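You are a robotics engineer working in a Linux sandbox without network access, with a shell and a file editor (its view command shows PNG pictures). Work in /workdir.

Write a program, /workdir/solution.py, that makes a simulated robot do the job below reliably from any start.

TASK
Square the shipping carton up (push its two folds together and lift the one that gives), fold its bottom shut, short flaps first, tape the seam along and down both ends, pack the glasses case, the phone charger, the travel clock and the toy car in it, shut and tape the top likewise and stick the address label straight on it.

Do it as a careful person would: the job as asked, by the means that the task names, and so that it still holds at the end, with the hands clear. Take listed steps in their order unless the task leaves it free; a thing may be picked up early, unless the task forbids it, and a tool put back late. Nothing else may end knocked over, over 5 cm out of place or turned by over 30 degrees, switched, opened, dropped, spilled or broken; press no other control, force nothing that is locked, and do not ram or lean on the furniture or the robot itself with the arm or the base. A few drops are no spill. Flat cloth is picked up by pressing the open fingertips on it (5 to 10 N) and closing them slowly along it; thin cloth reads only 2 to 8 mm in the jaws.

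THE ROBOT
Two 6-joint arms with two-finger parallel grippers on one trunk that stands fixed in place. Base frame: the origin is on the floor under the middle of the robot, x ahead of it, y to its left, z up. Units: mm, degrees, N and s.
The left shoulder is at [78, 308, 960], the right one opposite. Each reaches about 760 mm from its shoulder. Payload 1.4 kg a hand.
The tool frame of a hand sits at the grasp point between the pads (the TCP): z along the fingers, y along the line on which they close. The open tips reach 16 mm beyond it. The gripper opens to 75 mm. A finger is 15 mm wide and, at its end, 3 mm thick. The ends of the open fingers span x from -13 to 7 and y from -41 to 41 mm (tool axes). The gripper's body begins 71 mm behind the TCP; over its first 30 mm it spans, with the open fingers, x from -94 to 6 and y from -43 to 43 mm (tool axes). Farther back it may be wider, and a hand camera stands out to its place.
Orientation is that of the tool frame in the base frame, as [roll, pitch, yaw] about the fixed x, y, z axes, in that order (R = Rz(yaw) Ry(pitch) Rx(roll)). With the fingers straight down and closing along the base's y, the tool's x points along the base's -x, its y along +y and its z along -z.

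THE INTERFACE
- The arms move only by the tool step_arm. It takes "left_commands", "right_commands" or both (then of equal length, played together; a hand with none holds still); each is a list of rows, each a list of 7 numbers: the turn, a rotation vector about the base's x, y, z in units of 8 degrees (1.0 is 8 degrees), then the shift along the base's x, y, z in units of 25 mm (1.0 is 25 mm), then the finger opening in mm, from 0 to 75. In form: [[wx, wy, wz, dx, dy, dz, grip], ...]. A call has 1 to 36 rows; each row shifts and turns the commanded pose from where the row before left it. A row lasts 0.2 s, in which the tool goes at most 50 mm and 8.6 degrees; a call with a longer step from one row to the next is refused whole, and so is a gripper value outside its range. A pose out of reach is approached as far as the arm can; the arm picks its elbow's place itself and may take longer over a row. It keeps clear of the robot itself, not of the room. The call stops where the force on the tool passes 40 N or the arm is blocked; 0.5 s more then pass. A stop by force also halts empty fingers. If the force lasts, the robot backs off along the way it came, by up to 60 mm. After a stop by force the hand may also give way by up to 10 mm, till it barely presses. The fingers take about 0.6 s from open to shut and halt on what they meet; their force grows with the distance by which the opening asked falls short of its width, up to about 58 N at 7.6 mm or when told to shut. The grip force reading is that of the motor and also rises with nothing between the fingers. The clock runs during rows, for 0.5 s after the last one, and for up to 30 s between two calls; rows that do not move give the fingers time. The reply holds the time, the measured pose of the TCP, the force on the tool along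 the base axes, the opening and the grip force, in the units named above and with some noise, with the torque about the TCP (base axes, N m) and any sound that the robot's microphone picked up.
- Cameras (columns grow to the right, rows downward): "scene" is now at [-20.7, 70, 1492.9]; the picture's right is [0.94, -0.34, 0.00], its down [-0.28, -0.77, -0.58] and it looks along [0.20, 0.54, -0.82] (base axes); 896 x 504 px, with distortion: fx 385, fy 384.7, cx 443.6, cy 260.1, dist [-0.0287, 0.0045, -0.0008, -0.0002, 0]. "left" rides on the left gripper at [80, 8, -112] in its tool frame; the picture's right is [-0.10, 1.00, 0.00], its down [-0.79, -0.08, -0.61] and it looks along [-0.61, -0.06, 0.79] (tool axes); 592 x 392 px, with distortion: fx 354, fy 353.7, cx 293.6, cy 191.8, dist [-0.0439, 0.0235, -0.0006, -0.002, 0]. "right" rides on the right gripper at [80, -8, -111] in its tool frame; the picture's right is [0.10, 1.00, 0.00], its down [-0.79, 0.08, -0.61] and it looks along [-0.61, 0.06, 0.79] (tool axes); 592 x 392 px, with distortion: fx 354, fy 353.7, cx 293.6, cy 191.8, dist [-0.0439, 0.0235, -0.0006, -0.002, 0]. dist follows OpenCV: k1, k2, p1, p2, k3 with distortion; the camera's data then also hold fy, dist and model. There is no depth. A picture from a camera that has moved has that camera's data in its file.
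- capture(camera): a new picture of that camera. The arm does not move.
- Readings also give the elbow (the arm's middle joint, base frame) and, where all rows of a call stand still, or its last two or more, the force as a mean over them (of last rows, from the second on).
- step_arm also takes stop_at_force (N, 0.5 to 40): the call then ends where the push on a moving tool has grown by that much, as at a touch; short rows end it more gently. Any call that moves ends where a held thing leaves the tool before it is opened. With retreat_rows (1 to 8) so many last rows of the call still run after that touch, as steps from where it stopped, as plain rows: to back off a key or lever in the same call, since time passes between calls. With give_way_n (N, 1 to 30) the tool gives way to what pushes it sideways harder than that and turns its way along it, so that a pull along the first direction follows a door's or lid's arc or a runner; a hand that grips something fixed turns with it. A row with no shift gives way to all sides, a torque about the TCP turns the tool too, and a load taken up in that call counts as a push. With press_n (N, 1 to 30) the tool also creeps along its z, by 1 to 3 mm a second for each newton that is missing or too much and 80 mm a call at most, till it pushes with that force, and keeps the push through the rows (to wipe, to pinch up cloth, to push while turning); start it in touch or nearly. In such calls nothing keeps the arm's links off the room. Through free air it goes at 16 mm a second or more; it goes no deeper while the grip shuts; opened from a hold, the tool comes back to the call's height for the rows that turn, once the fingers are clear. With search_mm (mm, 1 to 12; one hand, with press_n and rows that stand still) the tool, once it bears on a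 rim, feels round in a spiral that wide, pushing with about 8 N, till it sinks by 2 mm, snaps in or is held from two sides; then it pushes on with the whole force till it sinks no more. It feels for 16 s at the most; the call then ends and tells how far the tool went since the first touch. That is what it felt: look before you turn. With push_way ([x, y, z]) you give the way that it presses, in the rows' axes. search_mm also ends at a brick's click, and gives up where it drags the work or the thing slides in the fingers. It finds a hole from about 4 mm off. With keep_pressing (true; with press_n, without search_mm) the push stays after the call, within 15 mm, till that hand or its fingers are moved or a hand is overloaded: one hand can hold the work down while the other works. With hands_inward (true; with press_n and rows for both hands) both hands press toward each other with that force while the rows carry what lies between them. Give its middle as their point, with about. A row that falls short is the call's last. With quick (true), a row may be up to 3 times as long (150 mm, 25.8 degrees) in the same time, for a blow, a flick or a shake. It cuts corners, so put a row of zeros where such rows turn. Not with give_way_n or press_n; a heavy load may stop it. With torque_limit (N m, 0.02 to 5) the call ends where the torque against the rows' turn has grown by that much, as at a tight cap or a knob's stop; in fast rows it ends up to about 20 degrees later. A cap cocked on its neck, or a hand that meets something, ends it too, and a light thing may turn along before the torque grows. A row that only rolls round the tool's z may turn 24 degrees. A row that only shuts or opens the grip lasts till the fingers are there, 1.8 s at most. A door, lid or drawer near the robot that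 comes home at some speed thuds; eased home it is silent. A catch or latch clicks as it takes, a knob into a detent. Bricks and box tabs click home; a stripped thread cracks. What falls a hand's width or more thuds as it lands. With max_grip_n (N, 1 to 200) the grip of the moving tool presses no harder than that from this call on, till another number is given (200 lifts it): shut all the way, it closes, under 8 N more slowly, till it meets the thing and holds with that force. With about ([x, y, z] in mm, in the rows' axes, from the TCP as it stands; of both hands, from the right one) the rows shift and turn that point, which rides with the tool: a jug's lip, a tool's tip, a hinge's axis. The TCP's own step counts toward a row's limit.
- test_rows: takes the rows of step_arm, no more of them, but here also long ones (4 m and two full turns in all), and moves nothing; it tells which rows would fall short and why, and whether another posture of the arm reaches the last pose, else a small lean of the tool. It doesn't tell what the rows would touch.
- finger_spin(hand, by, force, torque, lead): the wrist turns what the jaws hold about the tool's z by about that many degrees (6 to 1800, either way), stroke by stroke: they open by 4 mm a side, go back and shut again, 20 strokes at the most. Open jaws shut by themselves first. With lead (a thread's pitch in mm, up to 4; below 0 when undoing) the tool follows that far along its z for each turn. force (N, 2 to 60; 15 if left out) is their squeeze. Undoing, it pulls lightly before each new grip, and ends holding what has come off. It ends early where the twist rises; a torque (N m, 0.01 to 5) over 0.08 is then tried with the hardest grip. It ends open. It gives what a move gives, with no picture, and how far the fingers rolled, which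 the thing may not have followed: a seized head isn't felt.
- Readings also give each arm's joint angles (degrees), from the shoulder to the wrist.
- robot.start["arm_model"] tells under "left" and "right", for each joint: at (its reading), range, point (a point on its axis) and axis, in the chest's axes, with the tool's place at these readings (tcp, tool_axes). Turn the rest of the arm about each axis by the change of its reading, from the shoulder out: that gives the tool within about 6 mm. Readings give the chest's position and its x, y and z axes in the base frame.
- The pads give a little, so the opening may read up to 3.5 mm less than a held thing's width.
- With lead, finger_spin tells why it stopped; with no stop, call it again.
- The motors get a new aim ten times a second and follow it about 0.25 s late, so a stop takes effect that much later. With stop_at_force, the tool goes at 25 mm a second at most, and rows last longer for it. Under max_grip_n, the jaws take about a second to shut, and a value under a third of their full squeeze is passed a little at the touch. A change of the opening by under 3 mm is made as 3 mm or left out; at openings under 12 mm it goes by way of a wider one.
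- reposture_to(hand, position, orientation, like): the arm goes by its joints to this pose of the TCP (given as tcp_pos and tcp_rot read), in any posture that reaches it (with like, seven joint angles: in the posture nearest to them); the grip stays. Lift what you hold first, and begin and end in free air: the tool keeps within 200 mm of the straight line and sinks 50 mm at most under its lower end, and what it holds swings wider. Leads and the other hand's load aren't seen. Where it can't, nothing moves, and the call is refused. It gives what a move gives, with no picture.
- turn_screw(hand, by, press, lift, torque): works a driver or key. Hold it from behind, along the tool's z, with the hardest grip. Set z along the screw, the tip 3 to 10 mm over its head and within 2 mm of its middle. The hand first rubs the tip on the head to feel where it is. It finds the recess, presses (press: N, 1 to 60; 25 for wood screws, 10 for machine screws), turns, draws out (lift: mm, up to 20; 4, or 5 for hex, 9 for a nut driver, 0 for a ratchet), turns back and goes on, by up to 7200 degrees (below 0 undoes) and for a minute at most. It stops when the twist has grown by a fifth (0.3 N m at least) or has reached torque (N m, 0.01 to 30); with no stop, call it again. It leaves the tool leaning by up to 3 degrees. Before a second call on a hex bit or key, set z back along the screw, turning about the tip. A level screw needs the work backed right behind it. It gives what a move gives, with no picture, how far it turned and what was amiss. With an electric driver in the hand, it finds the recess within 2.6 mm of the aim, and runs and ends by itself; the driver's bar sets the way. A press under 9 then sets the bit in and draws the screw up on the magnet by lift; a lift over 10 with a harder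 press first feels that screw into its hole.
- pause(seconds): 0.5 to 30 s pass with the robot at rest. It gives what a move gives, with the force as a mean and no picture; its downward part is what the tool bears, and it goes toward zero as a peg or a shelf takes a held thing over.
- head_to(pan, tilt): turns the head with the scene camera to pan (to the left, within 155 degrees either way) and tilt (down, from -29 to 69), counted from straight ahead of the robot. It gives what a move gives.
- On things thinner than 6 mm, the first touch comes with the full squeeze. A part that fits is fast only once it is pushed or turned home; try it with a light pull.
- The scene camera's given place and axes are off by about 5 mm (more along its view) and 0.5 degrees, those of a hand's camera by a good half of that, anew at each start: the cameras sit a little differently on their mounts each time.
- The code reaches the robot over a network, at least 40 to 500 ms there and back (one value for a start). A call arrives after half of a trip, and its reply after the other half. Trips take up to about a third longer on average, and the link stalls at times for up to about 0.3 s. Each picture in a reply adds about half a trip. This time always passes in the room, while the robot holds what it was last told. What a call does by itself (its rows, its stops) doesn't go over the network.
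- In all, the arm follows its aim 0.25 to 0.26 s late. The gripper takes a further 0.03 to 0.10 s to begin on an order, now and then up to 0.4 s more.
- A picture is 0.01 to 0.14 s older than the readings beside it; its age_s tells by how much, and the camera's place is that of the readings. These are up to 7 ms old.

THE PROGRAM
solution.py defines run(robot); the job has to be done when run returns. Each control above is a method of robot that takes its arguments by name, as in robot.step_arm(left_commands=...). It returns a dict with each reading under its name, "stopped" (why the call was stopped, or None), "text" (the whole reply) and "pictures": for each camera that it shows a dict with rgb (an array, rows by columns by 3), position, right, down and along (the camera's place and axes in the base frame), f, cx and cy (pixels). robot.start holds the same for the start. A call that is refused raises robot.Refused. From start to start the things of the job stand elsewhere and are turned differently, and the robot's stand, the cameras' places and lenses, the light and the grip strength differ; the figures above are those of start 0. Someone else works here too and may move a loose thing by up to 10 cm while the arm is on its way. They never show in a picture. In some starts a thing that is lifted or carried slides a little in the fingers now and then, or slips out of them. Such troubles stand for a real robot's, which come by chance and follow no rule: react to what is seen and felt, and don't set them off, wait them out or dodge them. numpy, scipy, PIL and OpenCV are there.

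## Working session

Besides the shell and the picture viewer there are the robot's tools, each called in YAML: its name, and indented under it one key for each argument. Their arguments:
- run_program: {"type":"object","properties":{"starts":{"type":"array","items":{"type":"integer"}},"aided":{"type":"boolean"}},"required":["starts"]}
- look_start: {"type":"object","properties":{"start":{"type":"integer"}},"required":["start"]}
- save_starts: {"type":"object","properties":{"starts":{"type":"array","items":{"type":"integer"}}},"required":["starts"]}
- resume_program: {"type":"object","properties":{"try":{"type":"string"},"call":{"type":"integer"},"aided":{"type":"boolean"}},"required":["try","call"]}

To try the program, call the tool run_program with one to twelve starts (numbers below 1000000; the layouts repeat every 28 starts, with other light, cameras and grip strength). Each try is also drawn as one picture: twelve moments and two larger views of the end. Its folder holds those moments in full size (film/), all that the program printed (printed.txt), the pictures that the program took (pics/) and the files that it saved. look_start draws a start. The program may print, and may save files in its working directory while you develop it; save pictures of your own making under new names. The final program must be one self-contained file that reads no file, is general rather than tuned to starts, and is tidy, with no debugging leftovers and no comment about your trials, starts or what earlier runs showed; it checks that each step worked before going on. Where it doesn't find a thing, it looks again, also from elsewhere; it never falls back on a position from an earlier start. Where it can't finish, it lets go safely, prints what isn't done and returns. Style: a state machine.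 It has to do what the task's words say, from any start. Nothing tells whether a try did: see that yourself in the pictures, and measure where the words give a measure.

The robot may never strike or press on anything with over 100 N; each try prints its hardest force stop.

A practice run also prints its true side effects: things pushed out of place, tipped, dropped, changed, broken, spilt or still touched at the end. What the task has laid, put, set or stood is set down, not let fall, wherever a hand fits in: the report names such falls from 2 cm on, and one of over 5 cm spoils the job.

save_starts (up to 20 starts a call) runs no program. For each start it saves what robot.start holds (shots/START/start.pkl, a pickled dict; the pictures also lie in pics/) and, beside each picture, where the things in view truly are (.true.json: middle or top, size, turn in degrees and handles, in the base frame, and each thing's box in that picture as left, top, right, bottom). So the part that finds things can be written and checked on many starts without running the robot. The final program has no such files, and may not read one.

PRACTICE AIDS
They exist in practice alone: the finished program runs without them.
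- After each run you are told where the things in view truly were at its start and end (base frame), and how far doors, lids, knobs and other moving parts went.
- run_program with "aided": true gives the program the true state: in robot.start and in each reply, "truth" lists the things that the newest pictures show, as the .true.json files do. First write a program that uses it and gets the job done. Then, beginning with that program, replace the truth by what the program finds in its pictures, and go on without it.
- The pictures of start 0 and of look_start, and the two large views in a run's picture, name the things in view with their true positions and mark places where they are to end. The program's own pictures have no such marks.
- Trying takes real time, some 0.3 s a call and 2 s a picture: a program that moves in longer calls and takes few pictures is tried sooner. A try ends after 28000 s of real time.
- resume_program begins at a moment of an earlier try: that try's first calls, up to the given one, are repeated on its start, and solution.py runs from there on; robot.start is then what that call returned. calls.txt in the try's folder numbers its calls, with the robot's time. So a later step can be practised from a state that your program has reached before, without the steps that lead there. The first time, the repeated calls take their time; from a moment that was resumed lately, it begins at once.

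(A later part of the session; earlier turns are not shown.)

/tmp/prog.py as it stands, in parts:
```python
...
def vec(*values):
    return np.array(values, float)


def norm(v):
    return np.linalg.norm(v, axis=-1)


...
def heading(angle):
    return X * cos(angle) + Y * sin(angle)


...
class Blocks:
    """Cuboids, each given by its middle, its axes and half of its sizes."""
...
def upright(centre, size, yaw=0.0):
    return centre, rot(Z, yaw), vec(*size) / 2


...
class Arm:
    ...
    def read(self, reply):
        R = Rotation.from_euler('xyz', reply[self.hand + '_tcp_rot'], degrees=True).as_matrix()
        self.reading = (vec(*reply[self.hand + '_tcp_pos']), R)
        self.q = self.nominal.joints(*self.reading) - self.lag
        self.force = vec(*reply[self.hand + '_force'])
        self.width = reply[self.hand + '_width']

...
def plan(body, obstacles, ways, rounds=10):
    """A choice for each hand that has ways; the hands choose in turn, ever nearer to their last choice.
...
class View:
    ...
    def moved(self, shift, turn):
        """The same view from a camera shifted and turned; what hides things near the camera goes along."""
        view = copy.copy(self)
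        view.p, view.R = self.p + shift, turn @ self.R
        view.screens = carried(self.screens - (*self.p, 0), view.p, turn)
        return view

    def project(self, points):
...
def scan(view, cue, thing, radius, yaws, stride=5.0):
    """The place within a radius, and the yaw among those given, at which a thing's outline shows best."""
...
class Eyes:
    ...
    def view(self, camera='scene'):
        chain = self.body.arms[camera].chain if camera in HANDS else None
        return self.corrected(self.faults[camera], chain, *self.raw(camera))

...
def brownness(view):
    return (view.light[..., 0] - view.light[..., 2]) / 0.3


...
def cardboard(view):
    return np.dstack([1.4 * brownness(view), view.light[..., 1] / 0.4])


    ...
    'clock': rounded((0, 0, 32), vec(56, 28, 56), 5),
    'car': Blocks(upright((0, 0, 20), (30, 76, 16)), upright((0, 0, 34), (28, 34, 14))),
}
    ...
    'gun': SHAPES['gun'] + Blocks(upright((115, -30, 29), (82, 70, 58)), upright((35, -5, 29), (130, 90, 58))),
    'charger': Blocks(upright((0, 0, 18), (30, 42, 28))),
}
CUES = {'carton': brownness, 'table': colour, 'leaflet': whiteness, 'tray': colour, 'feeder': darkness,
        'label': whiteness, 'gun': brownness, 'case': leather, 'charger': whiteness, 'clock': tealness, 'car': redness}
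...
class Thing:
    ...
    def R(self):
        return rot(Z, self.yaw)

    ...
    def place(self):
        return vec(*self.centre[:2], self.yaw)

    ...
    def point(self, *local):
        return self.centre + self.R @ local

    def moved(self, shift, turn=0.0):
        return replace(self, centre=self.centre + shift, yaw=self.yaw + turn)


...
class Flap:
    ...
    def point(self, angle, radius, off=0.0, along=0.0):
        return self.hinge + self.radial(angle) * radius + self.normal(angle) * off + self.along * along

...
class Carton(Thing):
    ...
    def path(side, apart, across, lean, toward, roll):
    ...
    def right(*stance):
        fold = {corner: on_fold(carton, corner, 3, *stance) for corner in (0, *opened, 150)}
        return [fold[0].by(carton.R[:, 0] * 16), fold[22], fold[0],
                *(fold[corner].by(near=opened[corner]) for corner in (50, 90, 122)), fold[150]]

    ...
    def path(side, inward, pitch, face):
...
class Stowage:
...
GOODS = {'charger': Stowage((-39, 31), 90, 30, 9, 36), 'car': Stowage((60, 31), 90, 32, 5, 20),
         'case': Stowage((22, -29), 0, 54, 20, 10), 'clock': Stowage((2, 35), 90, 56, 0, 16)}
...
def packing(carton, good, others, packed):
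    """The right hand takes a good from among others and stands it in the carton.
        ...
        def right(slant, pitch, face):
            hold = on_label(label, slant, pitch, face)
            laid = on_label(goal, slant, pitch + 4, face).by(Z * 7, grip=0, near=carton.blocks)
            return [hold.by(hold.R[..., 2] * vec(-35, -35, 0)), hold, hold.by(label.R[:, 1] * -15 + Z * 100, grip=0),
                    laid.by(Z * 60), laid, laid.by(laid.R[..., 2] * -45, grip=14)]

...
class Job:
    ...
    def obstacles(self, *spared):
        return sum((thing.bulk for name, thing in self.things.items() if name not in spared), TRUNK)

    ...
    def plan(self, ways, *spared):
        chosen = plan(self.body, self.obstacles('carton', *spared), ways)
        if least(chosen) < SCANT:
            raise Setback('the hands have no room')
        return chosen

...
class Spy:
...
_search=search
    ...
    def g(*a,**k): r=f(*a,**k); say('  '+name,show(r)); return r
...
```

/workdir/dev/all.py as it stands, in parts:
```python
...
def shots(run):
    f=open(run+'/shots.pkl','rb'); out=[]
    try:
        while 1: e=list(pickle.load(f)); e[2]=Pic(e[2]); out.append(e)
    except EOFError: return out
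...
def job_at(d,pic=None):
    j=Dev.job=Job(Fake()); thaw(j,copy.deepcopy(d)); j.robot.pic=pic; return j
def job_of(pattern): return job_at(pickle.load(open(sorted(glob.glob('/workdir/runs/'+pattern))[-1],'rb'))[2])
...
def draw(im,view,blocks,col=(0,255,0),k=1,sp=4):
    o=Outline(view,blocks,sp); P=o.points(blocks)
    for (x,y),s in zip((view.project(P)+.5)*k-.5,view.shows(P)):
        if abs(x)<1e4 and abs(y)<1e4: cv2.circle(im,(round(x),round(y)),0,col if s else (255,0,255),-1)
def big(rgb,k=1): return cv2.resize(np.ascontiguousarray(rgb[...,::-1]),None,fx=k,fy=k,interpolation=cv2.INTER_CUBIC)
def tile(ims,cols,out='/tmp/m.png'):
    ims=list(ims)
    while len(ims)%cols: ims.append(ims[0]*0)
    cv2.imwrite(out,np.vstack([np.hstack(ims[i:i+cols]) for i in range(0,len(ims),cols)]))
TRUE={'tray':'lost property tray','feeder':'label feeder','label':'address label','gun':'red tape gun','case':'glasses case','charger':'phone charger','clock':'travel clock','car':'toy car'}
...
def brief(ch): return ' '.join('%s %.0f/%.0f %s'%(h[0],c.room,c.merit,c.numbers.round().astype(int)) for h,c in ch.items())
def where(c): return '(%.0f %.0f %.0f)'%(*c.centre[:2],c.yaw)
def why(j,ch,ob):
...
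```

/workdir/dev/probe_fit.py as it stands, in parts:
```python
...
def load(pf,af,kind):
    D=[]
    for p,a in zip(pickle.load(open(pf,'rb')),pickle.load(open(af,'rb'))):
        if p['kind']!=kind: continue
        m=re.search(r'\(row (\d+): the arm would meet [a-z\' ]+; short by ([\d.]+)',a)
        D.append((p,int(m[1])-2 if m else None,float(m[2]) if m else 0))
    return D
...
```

View /tmp/m.png

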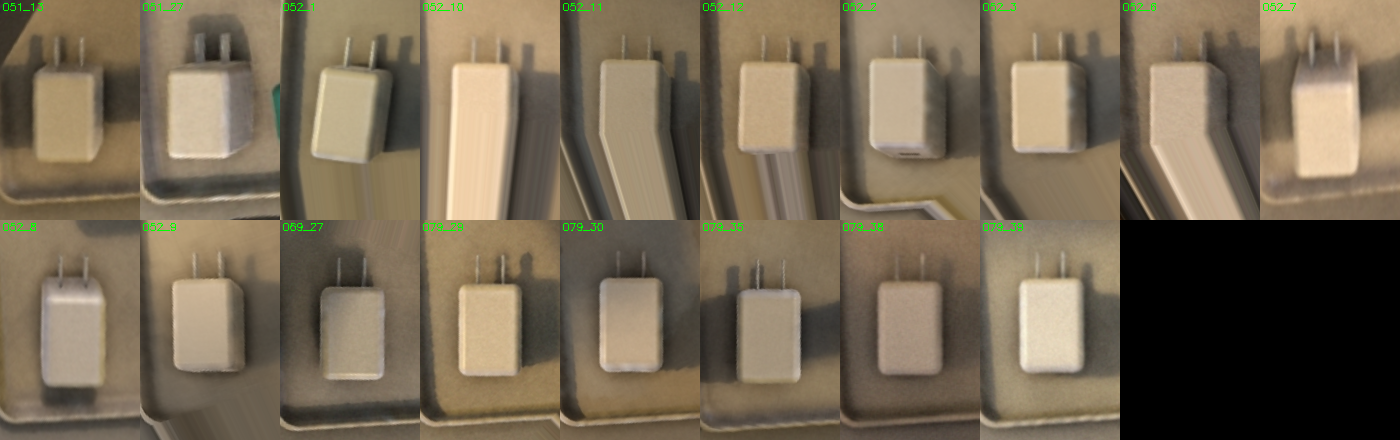

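```bash
cd /workdir && awk '/== pack 392/,0' runs/079_start39/log.txt | cut -c1-200 | head -70
```

```text
== pack 392 t 915.2 cpu 210.5
  plan r 25/25 [  5  -1 129 225]
  found 396 charger 0.86 [-1.8 -2.9] -2
  plan l 25/25 [-1 -5  0  0  0] r 25/23 [-1 33  0  0  0]
405 perf l 1,-1,0 p0 w40 r -1,-2,-6 p0 w40 ftf=5 C=406,-47,792/143/90 case=596,-256,762/-63/0 charger=482,-224,758/-69/0 clock=510,-294,772/-60/0 car=543,-365,763/-62/0 label=741,-232,815/-79/0
  seen 407 (458 13 -37.7) S c90 [0 0 0 0] -> (457 13 -38.0) S c90 [0 0 0 0] 0.73 err [ 99. 120.   1.] -181.0 
  seen 407 (508 54 -59.6) S c90 [0 0 0 0] -> (457 13 -38.0) S c90 [0 0 0 0] 0.72 err [ 99. 120.   1.] -181.0 
  seen 407 (458 13 -37.7) S c90 [0 0 0 0] -> (457 13 -38.0) S c90 [0 0 0 0] 0.73 err [ 99. 120.   1.] -181.0 
  seen 407 (508 54 -59.6) S c90 [0 0 0 0] -> (457 13 -38.0) S c90 [0 0 0 0] 0.72 err [ 99. 120.   1.] -181.0 
  plan r 20/18 [-22  12 -19   1  -5   0]
412 pack r -1,0,-1 p0 w48 ftf=5 C=406,-47,792/143/90
415 set_ r 0,-1,0 p0 w30 ftf=5 C=406,-47,792/143/90 charger=481,-222,758/-70/0
416 pack r 1,-1,2 p0 w30 ftf=5 C=406,-47,792/143/90 charger=482,-222,785/-70/0
421 pack r 2,-3,-3 p0 w30 ftf=5 C=406,-47,792/143/90 charger=436,60,769/53/21
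422 set_ r 2,-3,-3 p0 w41 ftf=5 C=406,-47,792/143/90 charger=434,63,761/55/0
423 pack r 2,-3,-3 p0 w41 ftf=5 C=406,-47,792/143/90
  seen 425 (457 13 -38.0) S c90 [0 0 0 0] -> (457 13 -38.0) S c90 [0 0 0 0] 0.71 err [ 98. 120.   1.] -181.0 
  seen 425 (457 13 -38.0) S c90 [0 0 0 0] -> (457 13 -38.0) S c90 [0 0 0 0] 0.71 err [ 98. 120.   1.] -181.0 
== pack 425 t 1009.2 cpu 235.4
  plan r 25/24 [  3  -2 261 231]
  found 432 car 0.75 [-4.4 -5. ] 5
  plan r 25/19 [39 13 13  2  4  0]
437 pack r 0,0,1 p0 w50 ftf=5 C=406,-47,792/143/90
440 set_ r 0,-2,-1 p0 w30 ftf=5 C=406,-47,792/143/90
441 pack r 0,-1,-1 p0 w30 ftf=5 C=406,-47,792/143/90 car=543,-365,788/-62/0
448 pack r 1,3,8 p0 w30 ftf=5 C=406,-47,792/143/90 car=513,3,786/-128/18
449 set_ r 0,2,6 p0 w41 ftf=5 C=406,-47,792/143/90 car=519,0,766/-142/0
450 pack r -1,1,0 p0 w41 ftf=5 C=406,-47,792/143/90
  seen 452 (457 13 -38.0) S c90 [0 0 0 0] -> (457 13 -38.0) S c90 [0 0 0 0] 0.71 err [ 98. 120.   1.] -181.0 
  seen 452 (457 13 -38.0) S c90 [0 0 0 0] -> (457 13 -38.0) S c90 [0 0 0 0] 0.71 err [ 98. 120.   1.] -181.0 
== pack 452 t 1055.1 cpu 237.0
  plan r 25/24 [  4  -1  83 227]
  found 456 case 0.63 [ 4.1 -4.2] -4
  plan r 11/8 [17 -5 -1  2  3  0]
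464 pack r 5,2,12 p0 w72 ftf=5 C=406,-47,792/143/90
467 set_ r -1,-1,-1 p0 w54 ftf=5 C=406,-47,792/143/90
468 pack r 0,-1,-1 p0 w54 ftf=5 C=406,-47,792/143/90 case=596,-257,788/-63/0
474 pack r 1,2,2 p0 w54 ftf=4 C=406,-47,792/143/90 case=456,-19,770/-37/6
475 set_ r 3,3,1 p0 w65 ftf=4 C=405,-49,792/143/90 case=454,-21,765/-37/0 charger=433,62,761/56/0 car=518,-1,766/-141/0
476 pack r 2,2,2 p0 w65 ftf=3 C=404,-50,792/143/90 case=453,-22,765/-37/0 charger=432,61,761/55/0 car=517,-3,766/-141/0
  seen 478 (457 13 -38.0) S c90 [0 0 0 0] -> (455 10 -38.1) S c90 [0 0 0 0] 0.70 err [ 99. 120.   1.] -181.1 
  seen 478 (457 13 -38.0) S c90 [0 0 0 0] -> (455 10 -38.1) S c90 [0 0 0 0] 0.70 err [ 99. 120.   1.] -181.1 
== pack 478 t 1109.4 cpu 251.5
  plan r 25/24 [  2   1 257 225]
  found 484 clock 0.81 [-0.3 -2.3] 0
  plan r 24/21 [ 1 16  4  3  0  0]
489 pack r 3,0,5 p0 w75 ftf=3 C=404,-50,792/143/90
491 set_ r -1,1,-3 p0 w56 ftf=3 C=404,-50,792/143/90
492 pack r 0,-1,-5 p0 w56 ftf=3 C=404,-50,792/143/90 clock=511,-295,795/-60/0
499 pack r 8,7,22 p0 w56 ftf=3 C=404,-50,792/143/90 charger=439,63,763/59/10 clock=469,40,806/52/17
SETBACK the hand does not get down into the carton ['pack']
== recover 499 t 1142.8 cpu 252.5
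500 back l -4,-2,4 p0 w40 ftf=3 C=404,-50,792/143/90
501 back r -3,-1,-1 p0 w56 ftf=3 C=404,-50,792/143/90
507 put_ r 3,-1,3 p0 w56 ftf=3 C=404,-50,792/143/90
508 put_ r 1,0,0 p0 w74 ftf=3 C=404,-50,792/143/90
  seen 510 (455 10 -38.1) S c90 [0 0 0 0] -> (455 10 -38.0) S c90 [0 0 0 0] 0.70 err [ 99. 121.   1.] -181.0 
  seen 510 (455 10 -38.1) S c90 [0 0 0 0] -> (455 10 -38.0) S c90 [0 0 0 0] 0.70 err [ 99. 121.   1.] -181.0 
== pack 510 t 1167.7 cpu 253.7
  plan r 25/24 [  6   1 249 228]
  found 517 clock 0.80 [ 3.4 -1.8] -1
  plan r 24/20 [ 1 16  3 -3  0  0]
522 pack r 0,-1,3 p0 w74 ftf=3 C=404,-50,792/143/90 charger=439,64,762/59/9 clock=514,-295,772/-60/0
526 set_ r -1,0,0 p0 w56 ftf=3 C=404,-50,792/143/90
527 pack r 2,0,4 p0 w56 ftf=3 C=404,-50,792/143/90 clock=516,-295,802/-60/1
533 pack r 6,7,20 p0 w56 ftf=3 C=404,-50,792/143/90 charger=448,71,762/52/8 clock=469,41,805/52/22
SETBACK the hand does not get down into the carton ['pack']
== recover 533 t 1203.4 cpu 254.6
534 back l 3,0,0 p0 w40 ftf=3 C=404,-50,792/143/90
535 back r -3,0,1 p0 w56 ftf=3 C=404,-50,792/143/90
```

```bash
cd /workdir && cat > /tmp/a.py <<'E'
exec(open('/workdir/dev/all.py').read())
j=job_of('079_start35/s0500*')
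c=j.things['carton']; g=j.things['clock']; print(where(c),where(g),j.packed,{n:where(t) for n,t in j.things.items()})
ob=j.obstacles('carton','tray','clock')
for w in packing(c,g,j.things['tray'].bulk,j.packed):
    ch=plan(j.body,ob,w); print(brief(ch)); 
    print('   ',why(j,ch,ob))
E
python3 /tmp/a.py; cat dev/pk.py; cat dev/mock.py
```

```text
(444 23 19) (616 -167 114) ['charger', 'car', 'case'] {'carton': '(444 23 19)', 'clock': '(616 -167 114)', 'tray': '(563 -171 99)', 'label': '(746 -206 114)', 'feeder': '(782 -189 115)', 'leaflet': '(806 132 -78)', 'table': '(777 156 -84)', 'gun': '(529 484 346)'}
r -128/-128 [16 16  9 16  0 -1]
    r[16 16  9 16  0 -1] -128:lo5@4 -128:hi5@1 0:near22@2
r -128/-128 [ 16   6  11 -13   0   2]
    r[ 16   6  11 -13   0   2] -128:lo5@4 -25:hi3@0 -2:near22@2
r 2/-4 [17 11 -8  0  0  0]
    r[17 11 -8  0  0  0] 2:near27@2 2:lo2@4 10:hi3@4
r -109/-109 [ 15   8   0 -19   0   2]
    r[ 15   8   0 -19   0   2] -109:hi5@1 -91:lo2@0 -3:near27@2
exec(open('/workdir/dev/all.py').read())
for s,j in layouts():
    if sys.argv[1]!='all' and str(s) not in sys.argv[1].split(','): continue
    c=replace(j.things['carton'],lying=False,corner=90,lower=(90,)*4); t=time.time()
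    for k,name in enumerate(GOODS):
        waiting=list(GOODS)[k+1:]
        def ways_at(spot,k=k): return packing(spot, j.things[list(GOODS)[k]], sum((j.things[o].bulk for o in list(GOODS)[k+1:]), j.things['tray'].bulk), list(GOODS)[:k])
        ob=j.obstacles('carton','tray',*GOODS); m=''
        if least(plan(j.body,ob,ways_at(c)))<12: c=j.best_spot(c,[partial(ways_at,k=i) for i in range(k,4)],'tray',*GOODS); m=where(c)
        ch=plan(j.body,ob,ways_at(c)); print(s if k==0 else '',name[:3]+m,why(j,ch,ob) if least(ch)<11 else '%.0f %d,%d'%(least(ch),*ch['right'].numbers[2:4]),end=' ')
    print('cpu %.0f'%(time.time()-t),flush=True)
# dry run of solution.py from a layout, on a robot that simply follows its rows: mock.py layouts [first state]
import sys,pickle,os,glob,time,traceback
exec(compile(open('/workdir/solution.py').read(),'solution.py','exec'))
class Mock:
    class Refused(Exception): pass
    def __init__(s): s.start=pickle.load(open('/workdir/shots/27/start.pkl','rb')); s.S=dict(s.start,text='',stopped=None); s.t=0
    def step_arm(s,**k):
        for h in HANDS:
            rows=k.get(h+'_commands')
            if rows is None: continue
            assert 1<=len(rows)<=36; n=len(rows)
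            for r in rows: assert len(r)==7 and 0<=r[6]<=75 and norm(vec(*r[3:6]))*25<=50 and norm(vec(*r[:3]))*8<=8.6,r
            a=Dev.job.body.arms[h]; q=a.joints(a.aim); p,R=a.nominal.pose(q+a.lag)
            if joint_room(q)<0: print('  !! joint limit',h,q,[f.name for f in traceback.extract_stack()[1:-3]])
            s.S[h+'_tcp_pos']=p; s.S[h+'_tcp_rot']=Rotation.from_matrix(R).as_euler('xyz',degrees=True); s.S[h+'_width']=max(r[6],22*(r[6]<1 and h=='left') if 'tape' in Dev.state else list(GOODS.values())[min(3,len(Dev.job.packed))].width*(r[6]<1) if Dev.state=='pack' else 0)
        s.t+=n*.2+.8; return dict(s.S)
    def capture(s,camera): return {'text':'','pictures':{camera:s.start['pictures'][camera]}}
    def __getattr__(s,n): return lambda **k: dict(s.S)
exec(open('/workdir/dev/mock_eyes.py').read())
Dev.state=''; Dev.log=open('/tmp/mock.log','w')
for n in ([int(f[-6:-4]) for f in sorted(glob.glob('/workdir/runs/layout*.pkl'))] if sys.argv[1]=='all' else map(int,sys.argv[1].split(','))):
    j=Dev.job=Job(Mock()); j.things={k:(Carton if k=='carton' else Thing)(k,*t) for k,t in pickle.load(open('/workdir/runs/layout%02d.pkl'%n,'rb')).items()}
    j.park(); j.eyes.calibrated=True; j.gun_rest=j.things['gun']; state=j.square_up; out=Dev.out=[]; t=time.time(); say('#### layout',n)
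    try:
        while state and state.__name__ not in STOP and len(out)<150: out.append('|'+''.join(w[0] for w in state.__name__.split('_'))); say('==',state.__name__); Dev.state=state.__name__; pickle.dump(freeze(),open('/tmp/mock_%d_%s.pkl'%(n,state.__name__),'wb')); state(); state=j.next_state()
    except Exception as e: out.append('SETBACK %s %s'%(e,[f.name for f in traceback.extract_tb(e.__traceback__)][1:]))
    print(n,' '.join(out),'sim %.0f cpu %.0f'%(j.robot.t,time.time()-t),flush=True)
```

```bash
cd /workdir && awk '/== pack 381/,0' runs/079_start35/log.txt | grep -v "^[0-9]* \(pack\|set_\|back\)" | cut -c1-130 | uniq | head -50; cat dev/mock_eyes.py; cat dev/ed.py
```

```text
match_carton=lambda view,c,*a:(c,1)
_plan=Job.plan; _shift=Job.shift_carton
def _p(self,*a,**k): r=_plan(self,*a,**k); Dev.out.append('%.0f'%least(r)); return r
def _s(self,g): Dev.out.append('>(%.0f %.0f %.0f)'%(*g.centre[:2],g.yaw)); return _shift(self,g)
Job.plan=_p; Job.shift_carton=_s
_fr=find_route
def find_route(a,b,f,cl):
    r=_fr(a,b,f,cl)
    if r: return r
    else:
        print('  NOWAY',*['%s %.0f@%d'%(q.round(),c.min(),c.argmin()) for q,c in zip((a,b),cl(np.array([a,b])))],*[x.q.round() for x in Dev.job.body.arms.values()])
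search=lambda view,t,*a:(1,t)
evidence=lambda *a:0
scan=lambda view,cue,t,*a:(1,t)
handle_end=lambda v:0
tape_shows=lambda v,p,a:np.ones(len(p),bool)
import glob
def sub(f,*pairs):
    f=f if '/' in f else glob.glob('/workdir/src/*%s*.py'%f)[0]; s=open(f).read()
    for a,b in zip(pairs[::2],pairs[1::2]):
        assert s.count(a)==1,(f,a,s.count(a)); s=s.replace(a,b)
    open(f,'w').write(s)
def put(f,text,after=None):
    """replace (or add) each def/class in text, at its indentation"""
    import re
    f=f if '/' in f else glob.glob('/workdir/src/*%s*.py'%f)[0]; L=open(f).read().rstrip('\n').split('\n')
    N=text.strip('\n').split('\n'); ind=len(N[0])-len(N[0].lstrip())
    def spans(L):
        out={}
        for i,l in enumerate(L):
            m=re.match(' {%d}(def|class) (\\w+)'%ind,l)
            if m:
                a=i
                while a and L[a-1].strip().startswith('@'): a-=1
                b=i+1
                while b<len(L) and (not L[b].strip() or len(L[b])-len(L[b].lstrip())>ind): b+=1
                while not L[b-1].strip(): b-=1
                out.setdefault(m[2],[]).append((a,b))
        return out
    for name,((a,b),) in spans(N).items():
        S=spans(L)
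        if name in S: assert len(S[name])==1,name; (c,d),=S[name]; L[c:d]=N[a:b]
        else: d=S[after][-1][1] if after else len(L); L[d:d]=['']*(1 if ind else 2)+N[a:b]
        after=name
    open(f,'w').write('\n'.join(L)+'\n')
```

```bash
cd /workdir && awk '/== pack/,0' runs/079_start35/log.txt | grep -v "^[0-9]* \(pack\|set_\|back\)" | cut -c1-110 | uniq | head -50
```

```text
== pack 378 t 1026.5 cpu 196.5
  plan r 25/23 [  7  -1  76 231]
  found 385 charger 0.86 [-0.2 -5.7] -1
  plan l 25/25 [-1 -4  0  0  0] r 25/22 [-3 43  0  1  0]
394 perf l -4,-1,-3 p0 w40 r -1,-2,-4 p0 w40  C=346,24,792/111/90 case=507,-178,762/102/0 charger=610,-239,758
  seen 396 (434 50 -68.3) S c90 [0 0 0 0] -> (432 50 -68.8) S c90 [0 0 0 0] 0.78 err [157.  53.   1.] -179.8 
  seen 396 (476 180 -63.9) S c90 [0 0 0 0] -> (435 209 -79.9) S c90 [0 0 0 0] 0.16 err [164. 199.   1.] -190.9
  plan r 22/13 [-14  15 -36   8  -8   0]
  seen 419 (432 50 -68.8) S c90 [0 0 0 0] -> (432 50 -68.8) S c90 [0 0 0 0] 0.77 err [157.  53.   1.] -179.8 
== pack 419 t 1128.9 cpu 212.7
  plan r 25/24 [  5   0  84 227]
  found 426 car 0.83 [ 0.3 -6.2] 0
  plan l 25/25 [0 0 0 0 0] r 25/23 [-5 35  0  0  1]
434 perf l 3,0,2 p0 w40 r 2,0,-4 p0 w40  C=381,46,792/141/90 charger=412,165,761/57/0
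  seen 436 (443 103 -39.3) S c90 [0 0 0 0] -> (444 105 -39.2) S c90 [0 0 0 0] 0.79 err [111. 118.   1.] -180.2
  seen 436 (432 50 -68.8) S c90 [0 0 0 0] -> (423 28 -84.1) S c90 [0 0 0 0] 0.37 err [118. -10.   1.] -225.1 
  plan l 25/24 [-12 -15   0   0  -1] r 25/20 [26 32  0 -4 -1]
441 perf l 2,-2,0 p0 w40 r 0,0,-2 p0 w40  C=463,4,792/-157/90 charger=373,86,761/119/0
  seen 443 (448 71 22.7) S c90 [0 0 0 0] -> (446 74 22.3) S c90 [0 0 0 0] 0.79 err [-46. 141.   1.] 179.3 
  seen 443 (444 105 -39.2) S c90 [0 0 0 0] -> (448 76 -44.7) S c90 [0 0 0 0] 0.29 err [ 39. 127.   1.] 112.3 
  plan r 25/19 [ 41  11   9 -10   4   0]
  seen 463 (446 74 22.3) S c90 [0 0 0 0] -> (446 74 22.3) S c90 [0 0 0 0] 0.81 err [-46. 141.   1.] 179.3 
== pack 463 t 1248.9 cpu 232.1
  plan r 25/24 [  3   1 111 230]
  found 467 case 0.69 [ 2.3 -7.6] -1
  plan l 25/25 [  3 -10   0   0   0] r 25/23 [-36  21   0  -1  -1]
476 perf l 0,-1,3 p0 w40 r 0,-2,0 p0 w40  C=457,-49,792/-161/90 charger=373,40,761/115/0 car=478,71,766/107/0
  seen 478 (448 21 18.7) S c90 [0 0 0 0] -> (445 23 18.7) S c90 [0 0 0 0] 0.80 err [-37. 144.   1.] 179.7 
  seen 478 (446 74 22.3) S c90 [0 0 0 0] -> (444 23 18.7) S c90 [0 0 0 0] 0.80 err [-37. 144.   1.] 179.7 
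  plan r 18/15 [ 22 -10   0   6  10  -1]
  seen 500 (444 23 18.7) S c90 [0 0 0 0] -> (444 23 18.6) S c90 [0 0 0 0] 0.82 err [-36. 144.   1.] 179.6 
== pack 500 t 1340.3 cpu 246.5
  plan r 25/24 [  6  -3  83 233]
  found 503 clock 0.78 [-1.5 -3.8] -10
SETBACK the hands have no room ['pack', 'g', 'plan']
== recover 503 t 1345.8 cpu 248.9
  seen 507 (444 23 18.6) S c90 [0 0 0 0] -> (444 23 18.7) S c90 [0 0 0 0] 0.80 err [-37. 144.   1.] 179.7 
== pack 507 t 1356.5 cpu 249.3
  plan r 25/23 [  3   5 306 219]
  found 514 clock 0.82 [-0.5  0. ] -0
SETBACK the hands have no room ['pack', 'g', 'plan']
== recover 514 t 1367.0 cpu 252.0
  seen 518 (444 23 18.7) S c90 [0 0 0 0] -> (444 23 18.6) S c90 [0 0 0 0] 0.83 err [-36. 144.   1.] 179.6 
== pack 518 t 1379.7 cpu 252.3
  plan r 25/23 [  3   7 304 227]
  found 524 clock 0.85 [ 0.5 -2.3] 0
SETBACK the hands have no room ['pack', 'g', 'plan']
```

```bash
cd /workdir && ls runs/079_start32 | grep -v "^s0" | tr '\n' ' '; cat > dev/jumps.py <<'E'
exec(open('/workdir/dev/all.py').read())
for run in sorted(sum((glob.glob('/workdir/runs/%s*'%p) for p in sys.argv[1:]),[])):
    if not os.path.exists(run+'/shots.pkl'): continue
    last={}; out=[]
    for e in shots(run):
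        for t in e[4] or []:
            n=t['name']
            if 'centre' not in t or n not in list(TRUE.values())+['shipping carton'] and 'leaflet' not in n: continue
            c=vec(*t['centre'])
            own={'shipping carton':e[6] not in('look_round','calibrate'),'red tape gun':e[6] in('tape','recover','take_gun'),'address label':'label' in e[6]}.get(n,e[6] in('pack','recover') or 'tray' not in n and 'feeder' not in n and len(e[3]['job'].get('packed',[]))>0)
            if n in last and norm(c-last[n][1])>12 and not own: out.append('%s %d-%d %s %s'%(n,last[n][0],e[0],e[6],(c-last[n][1]).round()))
            last[n]=e[0],c
    if out: print(run[14:],*out[:5],sep=' | ')
E
python3 dev/jumps.py 074 079 2>&1 | cut -c1-300; awk '/== square_up/,/== tip/' runs/079_start32/log.txt | cut -c1-150 | head -40
```

```text
calls.txt film film.png log.txt pics printed.txt settle.txt shots.pkl solution.py 079_start29 | red tape gun 270-281 tip_over [  2.  -1. -56.]
079_start37 | red tape gun 94-143 fold_short_flaps [ 2. 18.  0.] | glasses case 320-325 tape [17.  2.  0.]
079_start38 | red tape gun 83-142 fold_short_flaps [ 1. 20.  0.]
== square_up 47 t 83.1 cpu 10.9
  plan l 25/25 [120   0   0   0 180] r 25/18 [125 -20  18  24 116]
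52 perf l 2,2,2 p0 w0 r 0,-1,-8 p0 w0 
  seen 54 (468 215 -69.4) L c2 [0 0 0 0] -> (479 220 -69.2) L c2 [0 0 0 0] 0.98  
  seen 54 (417 195 -48.6) L c2 [0 0 0 0] -> (383 175 -60.9) L c2 [0 0 0 0] 0.37  
  plan l 17/17 [ 7 46 -2] r 20/13 [18 30 48 34 17]
61 feel l -8,4,1 p4 w0 r -8,-4,5 p4 w75 
  feel [-0.9, 3.2]
62 squa r -6,-3,1 p0 w75 
66 hold l 2,2,1 p0 w0 
69 hold l -2,1,-2 p0 w0 
72 hold l -5,2,-2 p13 w0 
73 swin r 5,-1,-4 p4 w75 
74 swin r 0,1,1 p1 w75 
75 squa r -2,6,-1 p0 w75 
76 squa l -3,2,0 p0 w0 
77 hold l -1,1,0 p0 w0 
82 hold l -2,1,-1 p0 w0 
86 hold l -2,1,-1 p13 w0 
87 swin r 3,-1,-3 p4 w75 
92 swin r -3,6,7 p3 w75 rw=134 C=441,348,742/-67/0
94 squa r 0,-2,-8 p0 w75 rw=83 C=435,365,742/-68/0
95 squa l 1,0,3 p0 w0 rw=83 C=435,365,742/-68/0
  seen 98 (458 275 -69.2) L c78 [0 0 0 0] -> (449 336 -68.4) L c96 [0 0 0 0] 0.56 err [ 17. -36.  -0.] -0.4 
  seen 98 (479 220 -69.2) L c2 [0 0 0 0] -> (505 192 -68.6) L c2 [0 0 0 0] 0.30 err [  43. -103.   -0.] -0.6 
  seen 98 (458 275 -69.2) L c78 [0 0 0 0] -> (443 352 -68.2) L c83 [0 0 0 0] 0.91 err [ 5. -4. -0.] -0.2 
  seen 98 (479 220 -69.2) L c2 [0 0 0 0] -> (465 293 -69.0) L c2 [0 0 0 0] 0.34 err [ 3. -2. -0.] -1.0 
== tip_over 98 t 203.1 cpu 34.9
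```

```bash
cd /workdir && cat > /tmp/a.py <<'E'
exec(open('/workdir/dev/all.py').read())
for run in ['079_start29','079_start30','079_start35','079_start38','079_start39']:
    last={}; print(run,end=' ')
    for e in shots('runs/'+run):
        for t in e[4] or []:
            n=t['name']
            if n in('toy car','glasses case','phone charger','travel clock'):
                c=vec(*t['centre'],t['yaw'])
                if n not in last or norm(c-last[n])>8: print(n.split()[1][:3],e[0],c.round().astype(int),end='; ')
                last[n]=c
    print()
print({n:where(t) for n,t in job_of('079_start29/s0301*').things.items()})
E
python3 /tmp/a.py | cut -c1-700
```

```text
079_start29 cas 3 [ 306 -437  762 -122]; cha 3 [ 274 -322  758 -128]; clo 3 [ 229 -383  772 -119]; car 3 [ 185 -448  763 -121]; cha 321 [470 -19 950  29]; cha 327 [497   4 761  28]; cha 366 [493 -47 761  50]; cas 380 [ 299 -443  762 -121]; clo 380 [ 221 -391  772 -118]; car 380 [ 190 -453  798 -122]; car 384 [ 186 -443  763 -123]; car 404 [ 547 -139  958   48]; car 410 [ 571 -112  764   49]; cas 434 [ 504 -137  955  138]; cas 440 [ 510 -136  765  140]; clo 458 [ 505 -109  959   48]; clo 464 [538 -71 772  49]; cha 516 [487 -52 761  51]; cas 561 [ 515 -198  765  139]; cha 561 [ 502 -110  761   46]; clo 561 [ 547 -135  772   47]; car 561 [ 580 -177  764   47]; 
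079_start30 cas 3 [ 618 -252  762  -74]; cha 3 [ 511 -200  758  -80]; clo 3 [ 526 -274  772  -71]; car 3 [ 546 -349  763  -73]; cha 382 [414  48 958  53]; cha 388 [432  79 761  51]; car 410 [ 493  -16  962 -127]; car 416 [ 517    9  766 -131]; cha 430 [399  48 761  70]; car 430 [ 503   12  766 -111]; cas 444 [448 -39 962 -18]; cas 450 [451 -27 765 -19]; clo 473 [ 436   -5  962 -108]; clo 479 [ 450   40  772 -111]; cas 489 [450 -42 765 -49]; cha 489 [445  50 761  40]; clo 489 [ 485   18  772 -141]; car 489 [ 516  -33  766 -141]; cas 556 [468 -41 765 -40]; cha 556 [449  47 761  47]; clo 556 [ 497   22  771 -133]; car 556 [ 536  -21  766 -134]; cas 596 [480 -27 765 -27]; cha 596 [440  54 761  6
079_start35 cas 3 [ 507 -178  762  102]; cha 3 [ 610 -239  758   96]; clo 3 [ 600 -164  772  105]; car 3 [587 -87 763 103]; cha 413 [405  83 965  22]; cha 419 [431 112 761  28]; cha 436 [412 165 761  57]; cha 443 [373  86 761 119]; car 457 [486  96 957 113]; car 463 [476 125 766 111]; cha 478 [373  40 761 115]; car 478 [478  71 766 107]; cas 494 [460   2 951  19]; cas 500 [456  10 765  18]; car 500 [478  76 766  99]; 
079_start38 cas 3 [ 438 -317  762  -81]; cha 3 [ 338 -251  758  -87]; clo 3 [ 344 -327  772  -78]; car 3 [ 354 -404  763  -80]; cha 389 [464  82 946  26]; cha 395 [501 101 761  21]; cha 408 [349  50 761  76]; car 425 [457 -13 959 -96]; car 431 [ 469   23  766 -111]; cas 434 [ 414 -304  762  -80]; cas 435 [ 400 -296  762  -80]; cas 452 [418 -38 953  -5]; cas 458 [419 -27 765  -4]; clo 475 [404 -10 964 -95]; clo 481 [410  43 772 -98]; cas 489 [433 -19 765 -44]; cha 489 [429  86 761  36]; clo 489 [ 471   41  772 -138]; car 489 [ 504  -11  766 -149]; cas 548 [464  -9 765 -31]; cha 548 [438  91 761  47]; clo 548 [ 490   57  771 -126]; car 548 [ 534   14  766 -137]; cas 590 [483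   7 765 -19]; cha 
079_start39 cas 3 [ 596 -256  762  -63]; cha 3 [ 482 -224  758  -69]; clo 3 [ 510 -294  772  -60]; car 3 [ 543 -365  763  -62]; cha 419 [414  36 954  53]; cha 425 [434  63 761  55]; car 446 [ 493  -25  964 -128]; car 452 [ 519   -1  766 -142]; cas 472 [450 -27 953 -37]; cas 478 [453 -22 765 -37]; clo 497 [444   4 968  51]; cha 506 [439  64 762  59]; clo 506 [ 509 -295  828  -60]; clo 510 [ 514 -295  772  -60]; clo 531 [446   5 965  52]; cha 541 [448  71 762  52]; clo 541 [ 514 -298  830  -60]; clo 545 [ 517 -294  772  -59]; clo 563 [448   5 966  52]; 
{'carton': '(487 -60 -63)', 'clock': '(219 -388 60)', 'case': '(298 -440 61)', 'car': '(194 -440 -4)', 'tray': '(247 -412 55)', 'charger': '(260 -321 51)', 'label': '(438 -509 55)', 'feeder': '(454 -520 -124)', 'leaflet': '(695 -300 -123)', 'table': '(666 -290 -124)', 'gun': '(685 92 325)'}
```

```bash
cd /workdir && cat > /tmp/a.py <<'E'
exec(open('/workdir/dev/all.py').read())
for run in ['079_start37','079_start38']:
    print(run,end=' ')
    for e in shots('runs/'+run):
        if e[1]=='scene' and 60<e[0]<145:
            j=job_at(e[3],e[2]); v=j.eyes.view(); g=j.things['gun']; s,f=_search(v,g,brownness(v),[g.centre],30,g.yaw+vec(-9,-6,-3,0,3,6,9),3)
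            print(e[0],e[6][:4],(f.centre-g.centre)[:2].round(),round(f.yaw-g.yaw),end='; ')
    print()
for run in ['069_start27','079_start29','079_start30','079_start35','079_start38','079_start39']:
    print(run,end=' ')
    for e in shots('runs/'+run):
        if e[1]=='right' and e[6]=='pack' and 'look_closely' not in e[5]:
            j=job_at(e[3],e[2]); n=[n for n in GOODS if n not in j.packed][0]
            if n not in j.things or j.body.right.load.weight: continue
            v=j.eyes.view('right'); g=j.things[n]; s,f=scan(v,CUES[n](v),g,24,[g.yaw],3)
            print(n[:3],'%.2f'%s,(f.centre-g.centre)[:2].round(),end='; ')
    print()
E
python3 /tmp/a.py | cut -c1-700
```

```text
079_start37 61 squa [-7.  4.] 2; 64 squa [0. 0.] 0; 68 squa [1. 2.] -2; 96 squa [-21.   0.] -3; 104 squa [ 2. 18.] 2; 108 tip_ [ 1. 18.] 2; 113 tip_ [ 2. 18.] 2; 120 fold [ 1. 18.] 2; 124 fold [ 2. 18.] 2; 128 reco [ 2. 18.] 2; 133 fold [ 2. 18.] 2; 137 fold [ 2. 18.] 2; 143 fold [ 2. 18.] 2; 
079_start38 62 squa [ 0. -0.] 0; 68 squa [ 0. -1.] -1; 71 squa [0. 0.] 0; 76 squa [1. 0.] 0; 79 squa [ 0. -0.] 0; 83 squa [ 0. -1.] 0; 86 squa [ 0. -0.] 0; 91 squa [0. 3.] -6; 121 squa [-0.  0.] 0; 129 squa [ 1. 18.] -12; 135 tip_ [ 1. 18.] -11; 140 tip_ [ 0. 18.] -12; 142 fold [ 0. 21.] -10; 
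069_start27 Traceback (most recent call last):
  File "/tmp/a.py", line 12, in <module>
    if e[1]=='right' and e[6]=='pack' and 'look_closely' not in e[5]:
                         ~^^^
IndexError: list index out of range
```

```bash
cd /workdir && cat > /tmp/a.py <<'E'
exec(open('/workdir/dev/all.py').read())
ims=[]
for run in ['079_start29','079_start30','079_start35','079_start38','079_start39']:
    print(run,end=' ')
    for e in shots('runs/'+run):
        if e[1]=='right' and e[6]=='pack' and 'look_closely' not in e[5]:
            j=job_at(e[3],e[2]); n=[n for n in GOODS if n not in j.packed][0]
            if n not in j.things or j.body.right.load.weight: continue
            v=j.eyes.view('right'); g=j.things[n]; s,f=scan(v,CUES[n](v),g,24,[g.yaw],3)
            print(n[:3],'%.2f'%s,(f.centre-g.centre)[:2].round(),end='; ')
            im=big(e[2]['rgb']); draw(im,v,g.blocks,sp=.7); ims.append(cv2.resize(im,None,fx=.55,fy=.55,interpolation=cv2.INTER_AREA))
    print()
tile(ims[:12],4)
E
python3 /tmp/a.py | cut -c1-700
```

```text
079_start29 cha 0.86 [0. 3.]; car 0.42 [0. 0.]; car 0.31 [0. 0.]; cas 0.41 [ 0. -3.]; clo 0.46 [0. 0.]; 
079_start30 cha 0.83 [0. 0.]; car 0.60 [12.  6.]; cas 0.58 [0. 3.]; clo 0.66 [3. 3.]; 
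079_start35 cha 0.82 [3. 0.]; car 0.46 [-3.  0.]; cas 0.44 [ 3. -9.]; 
079_start38 cha 0.83 [3. 3.]; car 0.63 [18.  3.]; cas 0.60 [3. 0.]; clo 0.58 [3. 0.]; 
079_start39 cha 0.86 [3. 0.]; car 0.62 [9. 6.]; cas 0.61 [ 3. -6.]; clo 0.53 [3. 3.]; clo 0.56 [3. 3.]; clo 0.60 [3. 3.]; 
```

View /tmp/m.png

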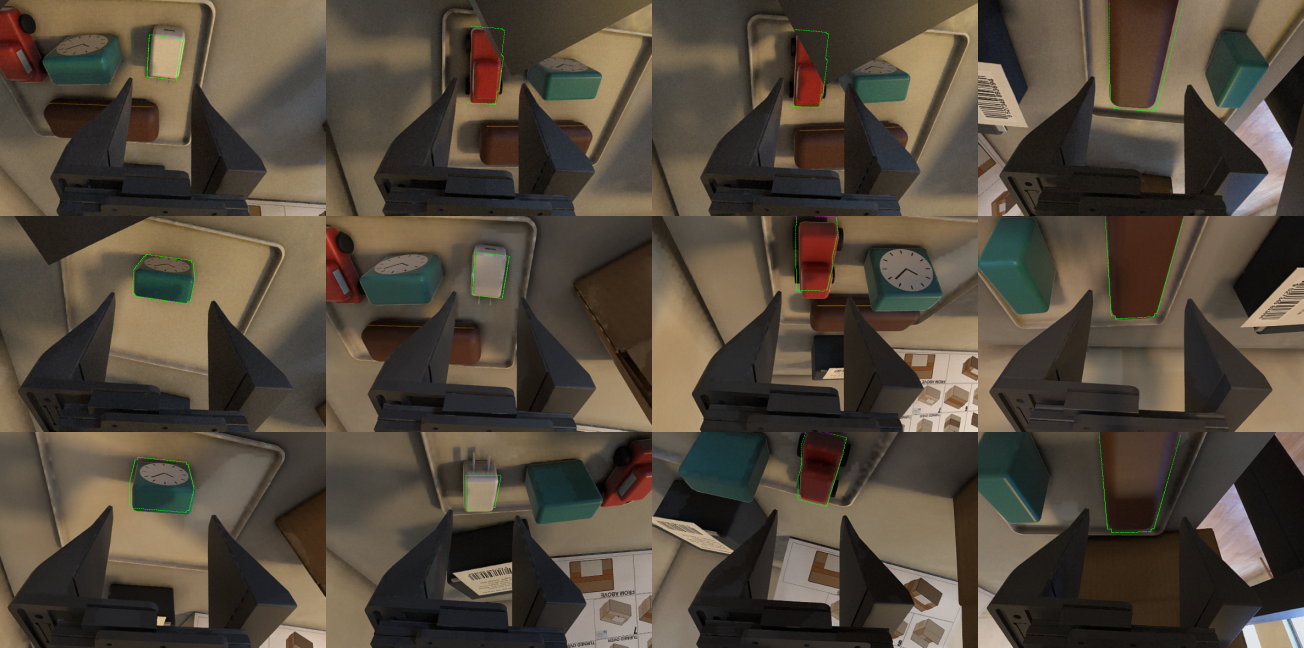

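```bash
cd /workdir && cat > /tmp/a.py <<'E'
exec(open('/workdir/dev/all.py').read())
ims=[]
for run in ['079_start30','079_start35','079_start38','079_start39']:
    S=[e for e in shots('runs/'+run) if e[1]=='right' and e[6]=='pack' and e[3]['job']['packed']==['charger'] and 'car' in e[3]['job']['things']]
    g=S[-1][3]['job']['things']['car']
    for e in S[-2:]:
        j=job_at(e[3],e[2]); v=j.eyes.view('right')
        im=big(e[2]['rgb'],2); draw(im,v,g.blocks,k=2,sp=.7); x,y=(v.project(g.point(0,0,25))*2).astype(int)
        ims.append(cv2.getRectSubPix(im,(340,340),(float(x),float(y))))
        print(run,e[0],[(t['centre'],t['yaw'],t['size']) for t in e[4] if t['name']=='toy car'],where(g),v.p)
tile(ims,4)
E
python3 /tmp/a.py | cut -c1-200
```

```text
079_start30 395 [([546.0, -349.0, 763.0], -73.0, [40.0, 76.0, 38.0])] (547 -356 106) [ 544.3 -349.5  986.2]
079_start30 402 [([546.0, -349.0, 763.0], -73.0, [40.0, 76.0, 38.0])] (547 -356 106) [ 419.8 -405.4  882.7]
079_start35 426 [([587.0, -87.0, 763.0], 103.0, [40.0, 76.0, 38.0])] (602 -94 102) [576.1 -88.4 988.8]
079_start35 447 [([587.0, -87.0, 763.0], 103.0, [40.0, 76.0, 38.0])] (602 -94 102) [ 458.8 -117.   874.3]
079_start38 399 [([354.0, -404.0, 763.0], -80.0, [40.0, 76.0, 38.0])] (349 -407 101) [ 343.6 -408.1  986.2]
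079_start38 414 [([354.0, -404.0, 763.0], -80.0, [40.0, 76.0, 38.0])] (349 -407 101) [ 214.  -451.1  873.8]
079_start39 432 [([543.0, -365.0, 763.0], -62.0, [40.0, 76.0, 38.0])] (544 -370 117) [ 543.7 -360.8  994.4]
079_start39 436 [([543.0, -365.0, 763.0], -62.0, [40.0, 76.0, 38.0])] (544 -370 117) [ 430.9 -442.9  888.4]
```

View /tmp/m.png

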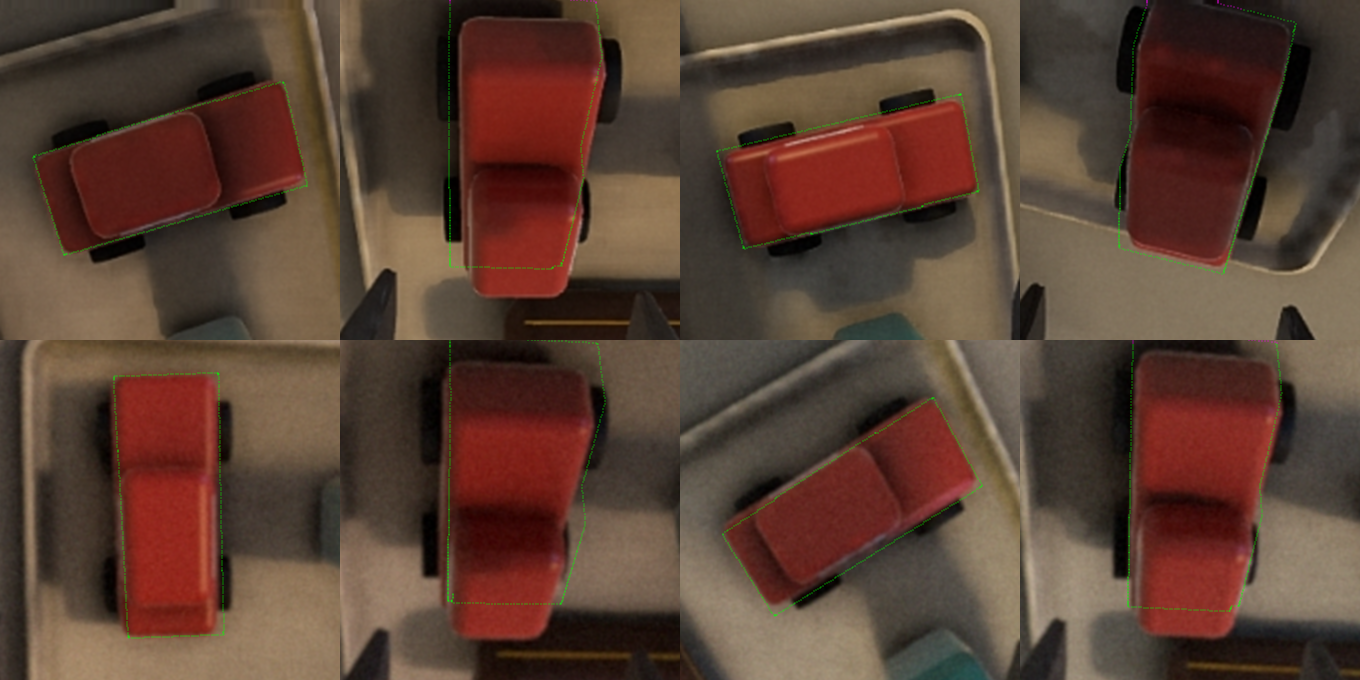

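```bash
cd /workdir && cat > /tmp/e.py <<'E'
import sys; sys.path.insert(0,'/workdir/dev'); from ed import *
sub('things',"'car': Blocks(upright((0, 0, 20), (30, 76, 16)), upright((0, 0, 34), (28, 34, 14))),","'car': Blocks(upright((0, 0, 22), (30, 75, 15)), upright((0, 7, 35), (26, 38, 12))),",
"""    'charger': Blocks(upright((0, 0, 18), (30, 42, 28))),
}""","""    'charger': Blocks(upright((0, 0, 18), (30, 42, 28))),
    'car': Blocks(upright((0, 0, 23), (40, 76, 38))),
}""")
put('things','''
def has_moved(view, thing, cue, yaws, stride):
    """Whether a thing shows clearly better somewhere else than at its place."""
    here, elsewhere = (scan(view, cue, thing, radius, yaws, stride)[0] for radius in (9, 108))
    return elsewhere > here + 0.15
''',after='search')
E
python3 /tmp/e.py; cat > /tmp/a.py <<'E'
exec(open('/workdir/dev/all.py').read())
rng=np.random.default_rng(0); R={}
def d(v,t,cue,yaws,st): a,b=(scan(v,cue,t,r,yaws,st)[0] for r in (9,108)); return b-a
t0=time.time()
for run in ['079_start29','079_start30','079_start35','079_start38','079_start39','079_start36']:
    for e in shots('runs/'+run):
        if e[1]=='right' and e[6]=='pack' and 'look_closely' not in e[5]:
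            j=job_at(e[3],e[2]); n=[n for n in GOODS if n not in j.packed][0]
            if n not in j.things or j.body.right.load.weight: continue
            v=j.eyes.view('right'); g=j.things[n]; a=CUES[n](v),[g.yaw,g.yaw+180],4.5
        elif e[1]=='scene' and 'approach' in e[5] and ('perform' in e[5] or e[6]=='square_up' or e[5][-5:-3]==['tape','begin']) and rng.random()<.6:
            j=job_at(e[3],e[2]); v=j.eyes.view(); g=j.things['carton']; n=e[6]; a=cardboard(v),[g.yaw],9
        else: continue
        R.setdefault(n,[]).append([d(v,g.moved(heading(rng.uniform(0,360))*k),*a) for k in (0,20,40,80)])
        if R[n][-1][0]>.1: print(run,e[0],n,R[n][-1][0])
for n,r in R.items(): r=np.array(r); print(n,len(r),'max %.2f'%r[:,0].max(),(r>.15).mean(0).round(2).tolist())
print(time.time()-t0)
E
python3 /tmp/a.py | cut -c1-200
```

```text
tip_over 10 max 0.00 [0.0, 0.0, 1.0, 1.0]
fold_short_flaps 11 max 0.00 [0.0, 0.18, 0.91, 0.91]
fold_long_flaps 13 max 0.00 [0.0, 0.15, 1.0, 1.0]
tape 6 max 0.04 [0.0, 0.33, 1.0, 1.0]
charger 5 max 0.00 [0.0, 1.0, 1.0, 1.0]
pack 5 max 0.00 [0.0, 0.2, 0.6, 0.6]
car 6 max 0.00 [0.0, 0.5, 1.0, 1.0]
case 5 max 0.00 [0.0, 0.6, 1.0, 1.0]
clock 6 max 0.00 [0.0, 1.0, 1.0, 1.0]
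square_up 9 max 0.02 [0.0, 0.0, 0.89, 0.89]
8.88884449005127
```

```bash
cd /workdir && for s in 29 30 31 33 34 35 36 37 38 39 40; do echo -n "$s: "; awk '/== square_up/,/== fold_long/' runs/079_start$s/log.txt | grep "seen\|SETBACK" | awk '/SETBACK/{printf "! "; next} {if ($2!=p) {match($0,/rw=[0-9]+/); printf "%s>%s(%s) ", $7,$17,substr($0,RSTART+3,RLENGTH-3)}; p=$2}'; echo; done
```

```text
29: c78>c85() c90>c88() c88>c85() ! c85>c85() c90>c88() c90>c90() 
30: c78>c86() c90>c81() c90>c92() c90>c90() 
31: c78>c64() c90>c73() c90>c89() c90>c90() 
33: c78>c87() c90>c86() c90>c91() c90>c90() 
34: c2>c2() c78>c61() c90>c73() c90>c90() c90>c90() 
35: c2>c2() c78>c53() ! c2>c2() c2>c2() c78>c84() c84>c82() c90>c76() c90>c92() c90>c90() 
36: c78>c70() c90>c76() c90>c89() c90>c90() 
37: c2>c2() c2>c2() c78>c85() c90>c84() c90>c84() ! c84>c84() c90>c89() c90>c90() 
38: c2>c2() c2>c2() c2>c2() c2>c2() c2>c2() c78>c88() c90>c83() c90>c89() c90>c90() 
39: c78>c84() c84>c84() c90>c81() c90>c90() c90>c90() 
40: c78>c64() c90>c75() c90>c88() c90>c90() 
```

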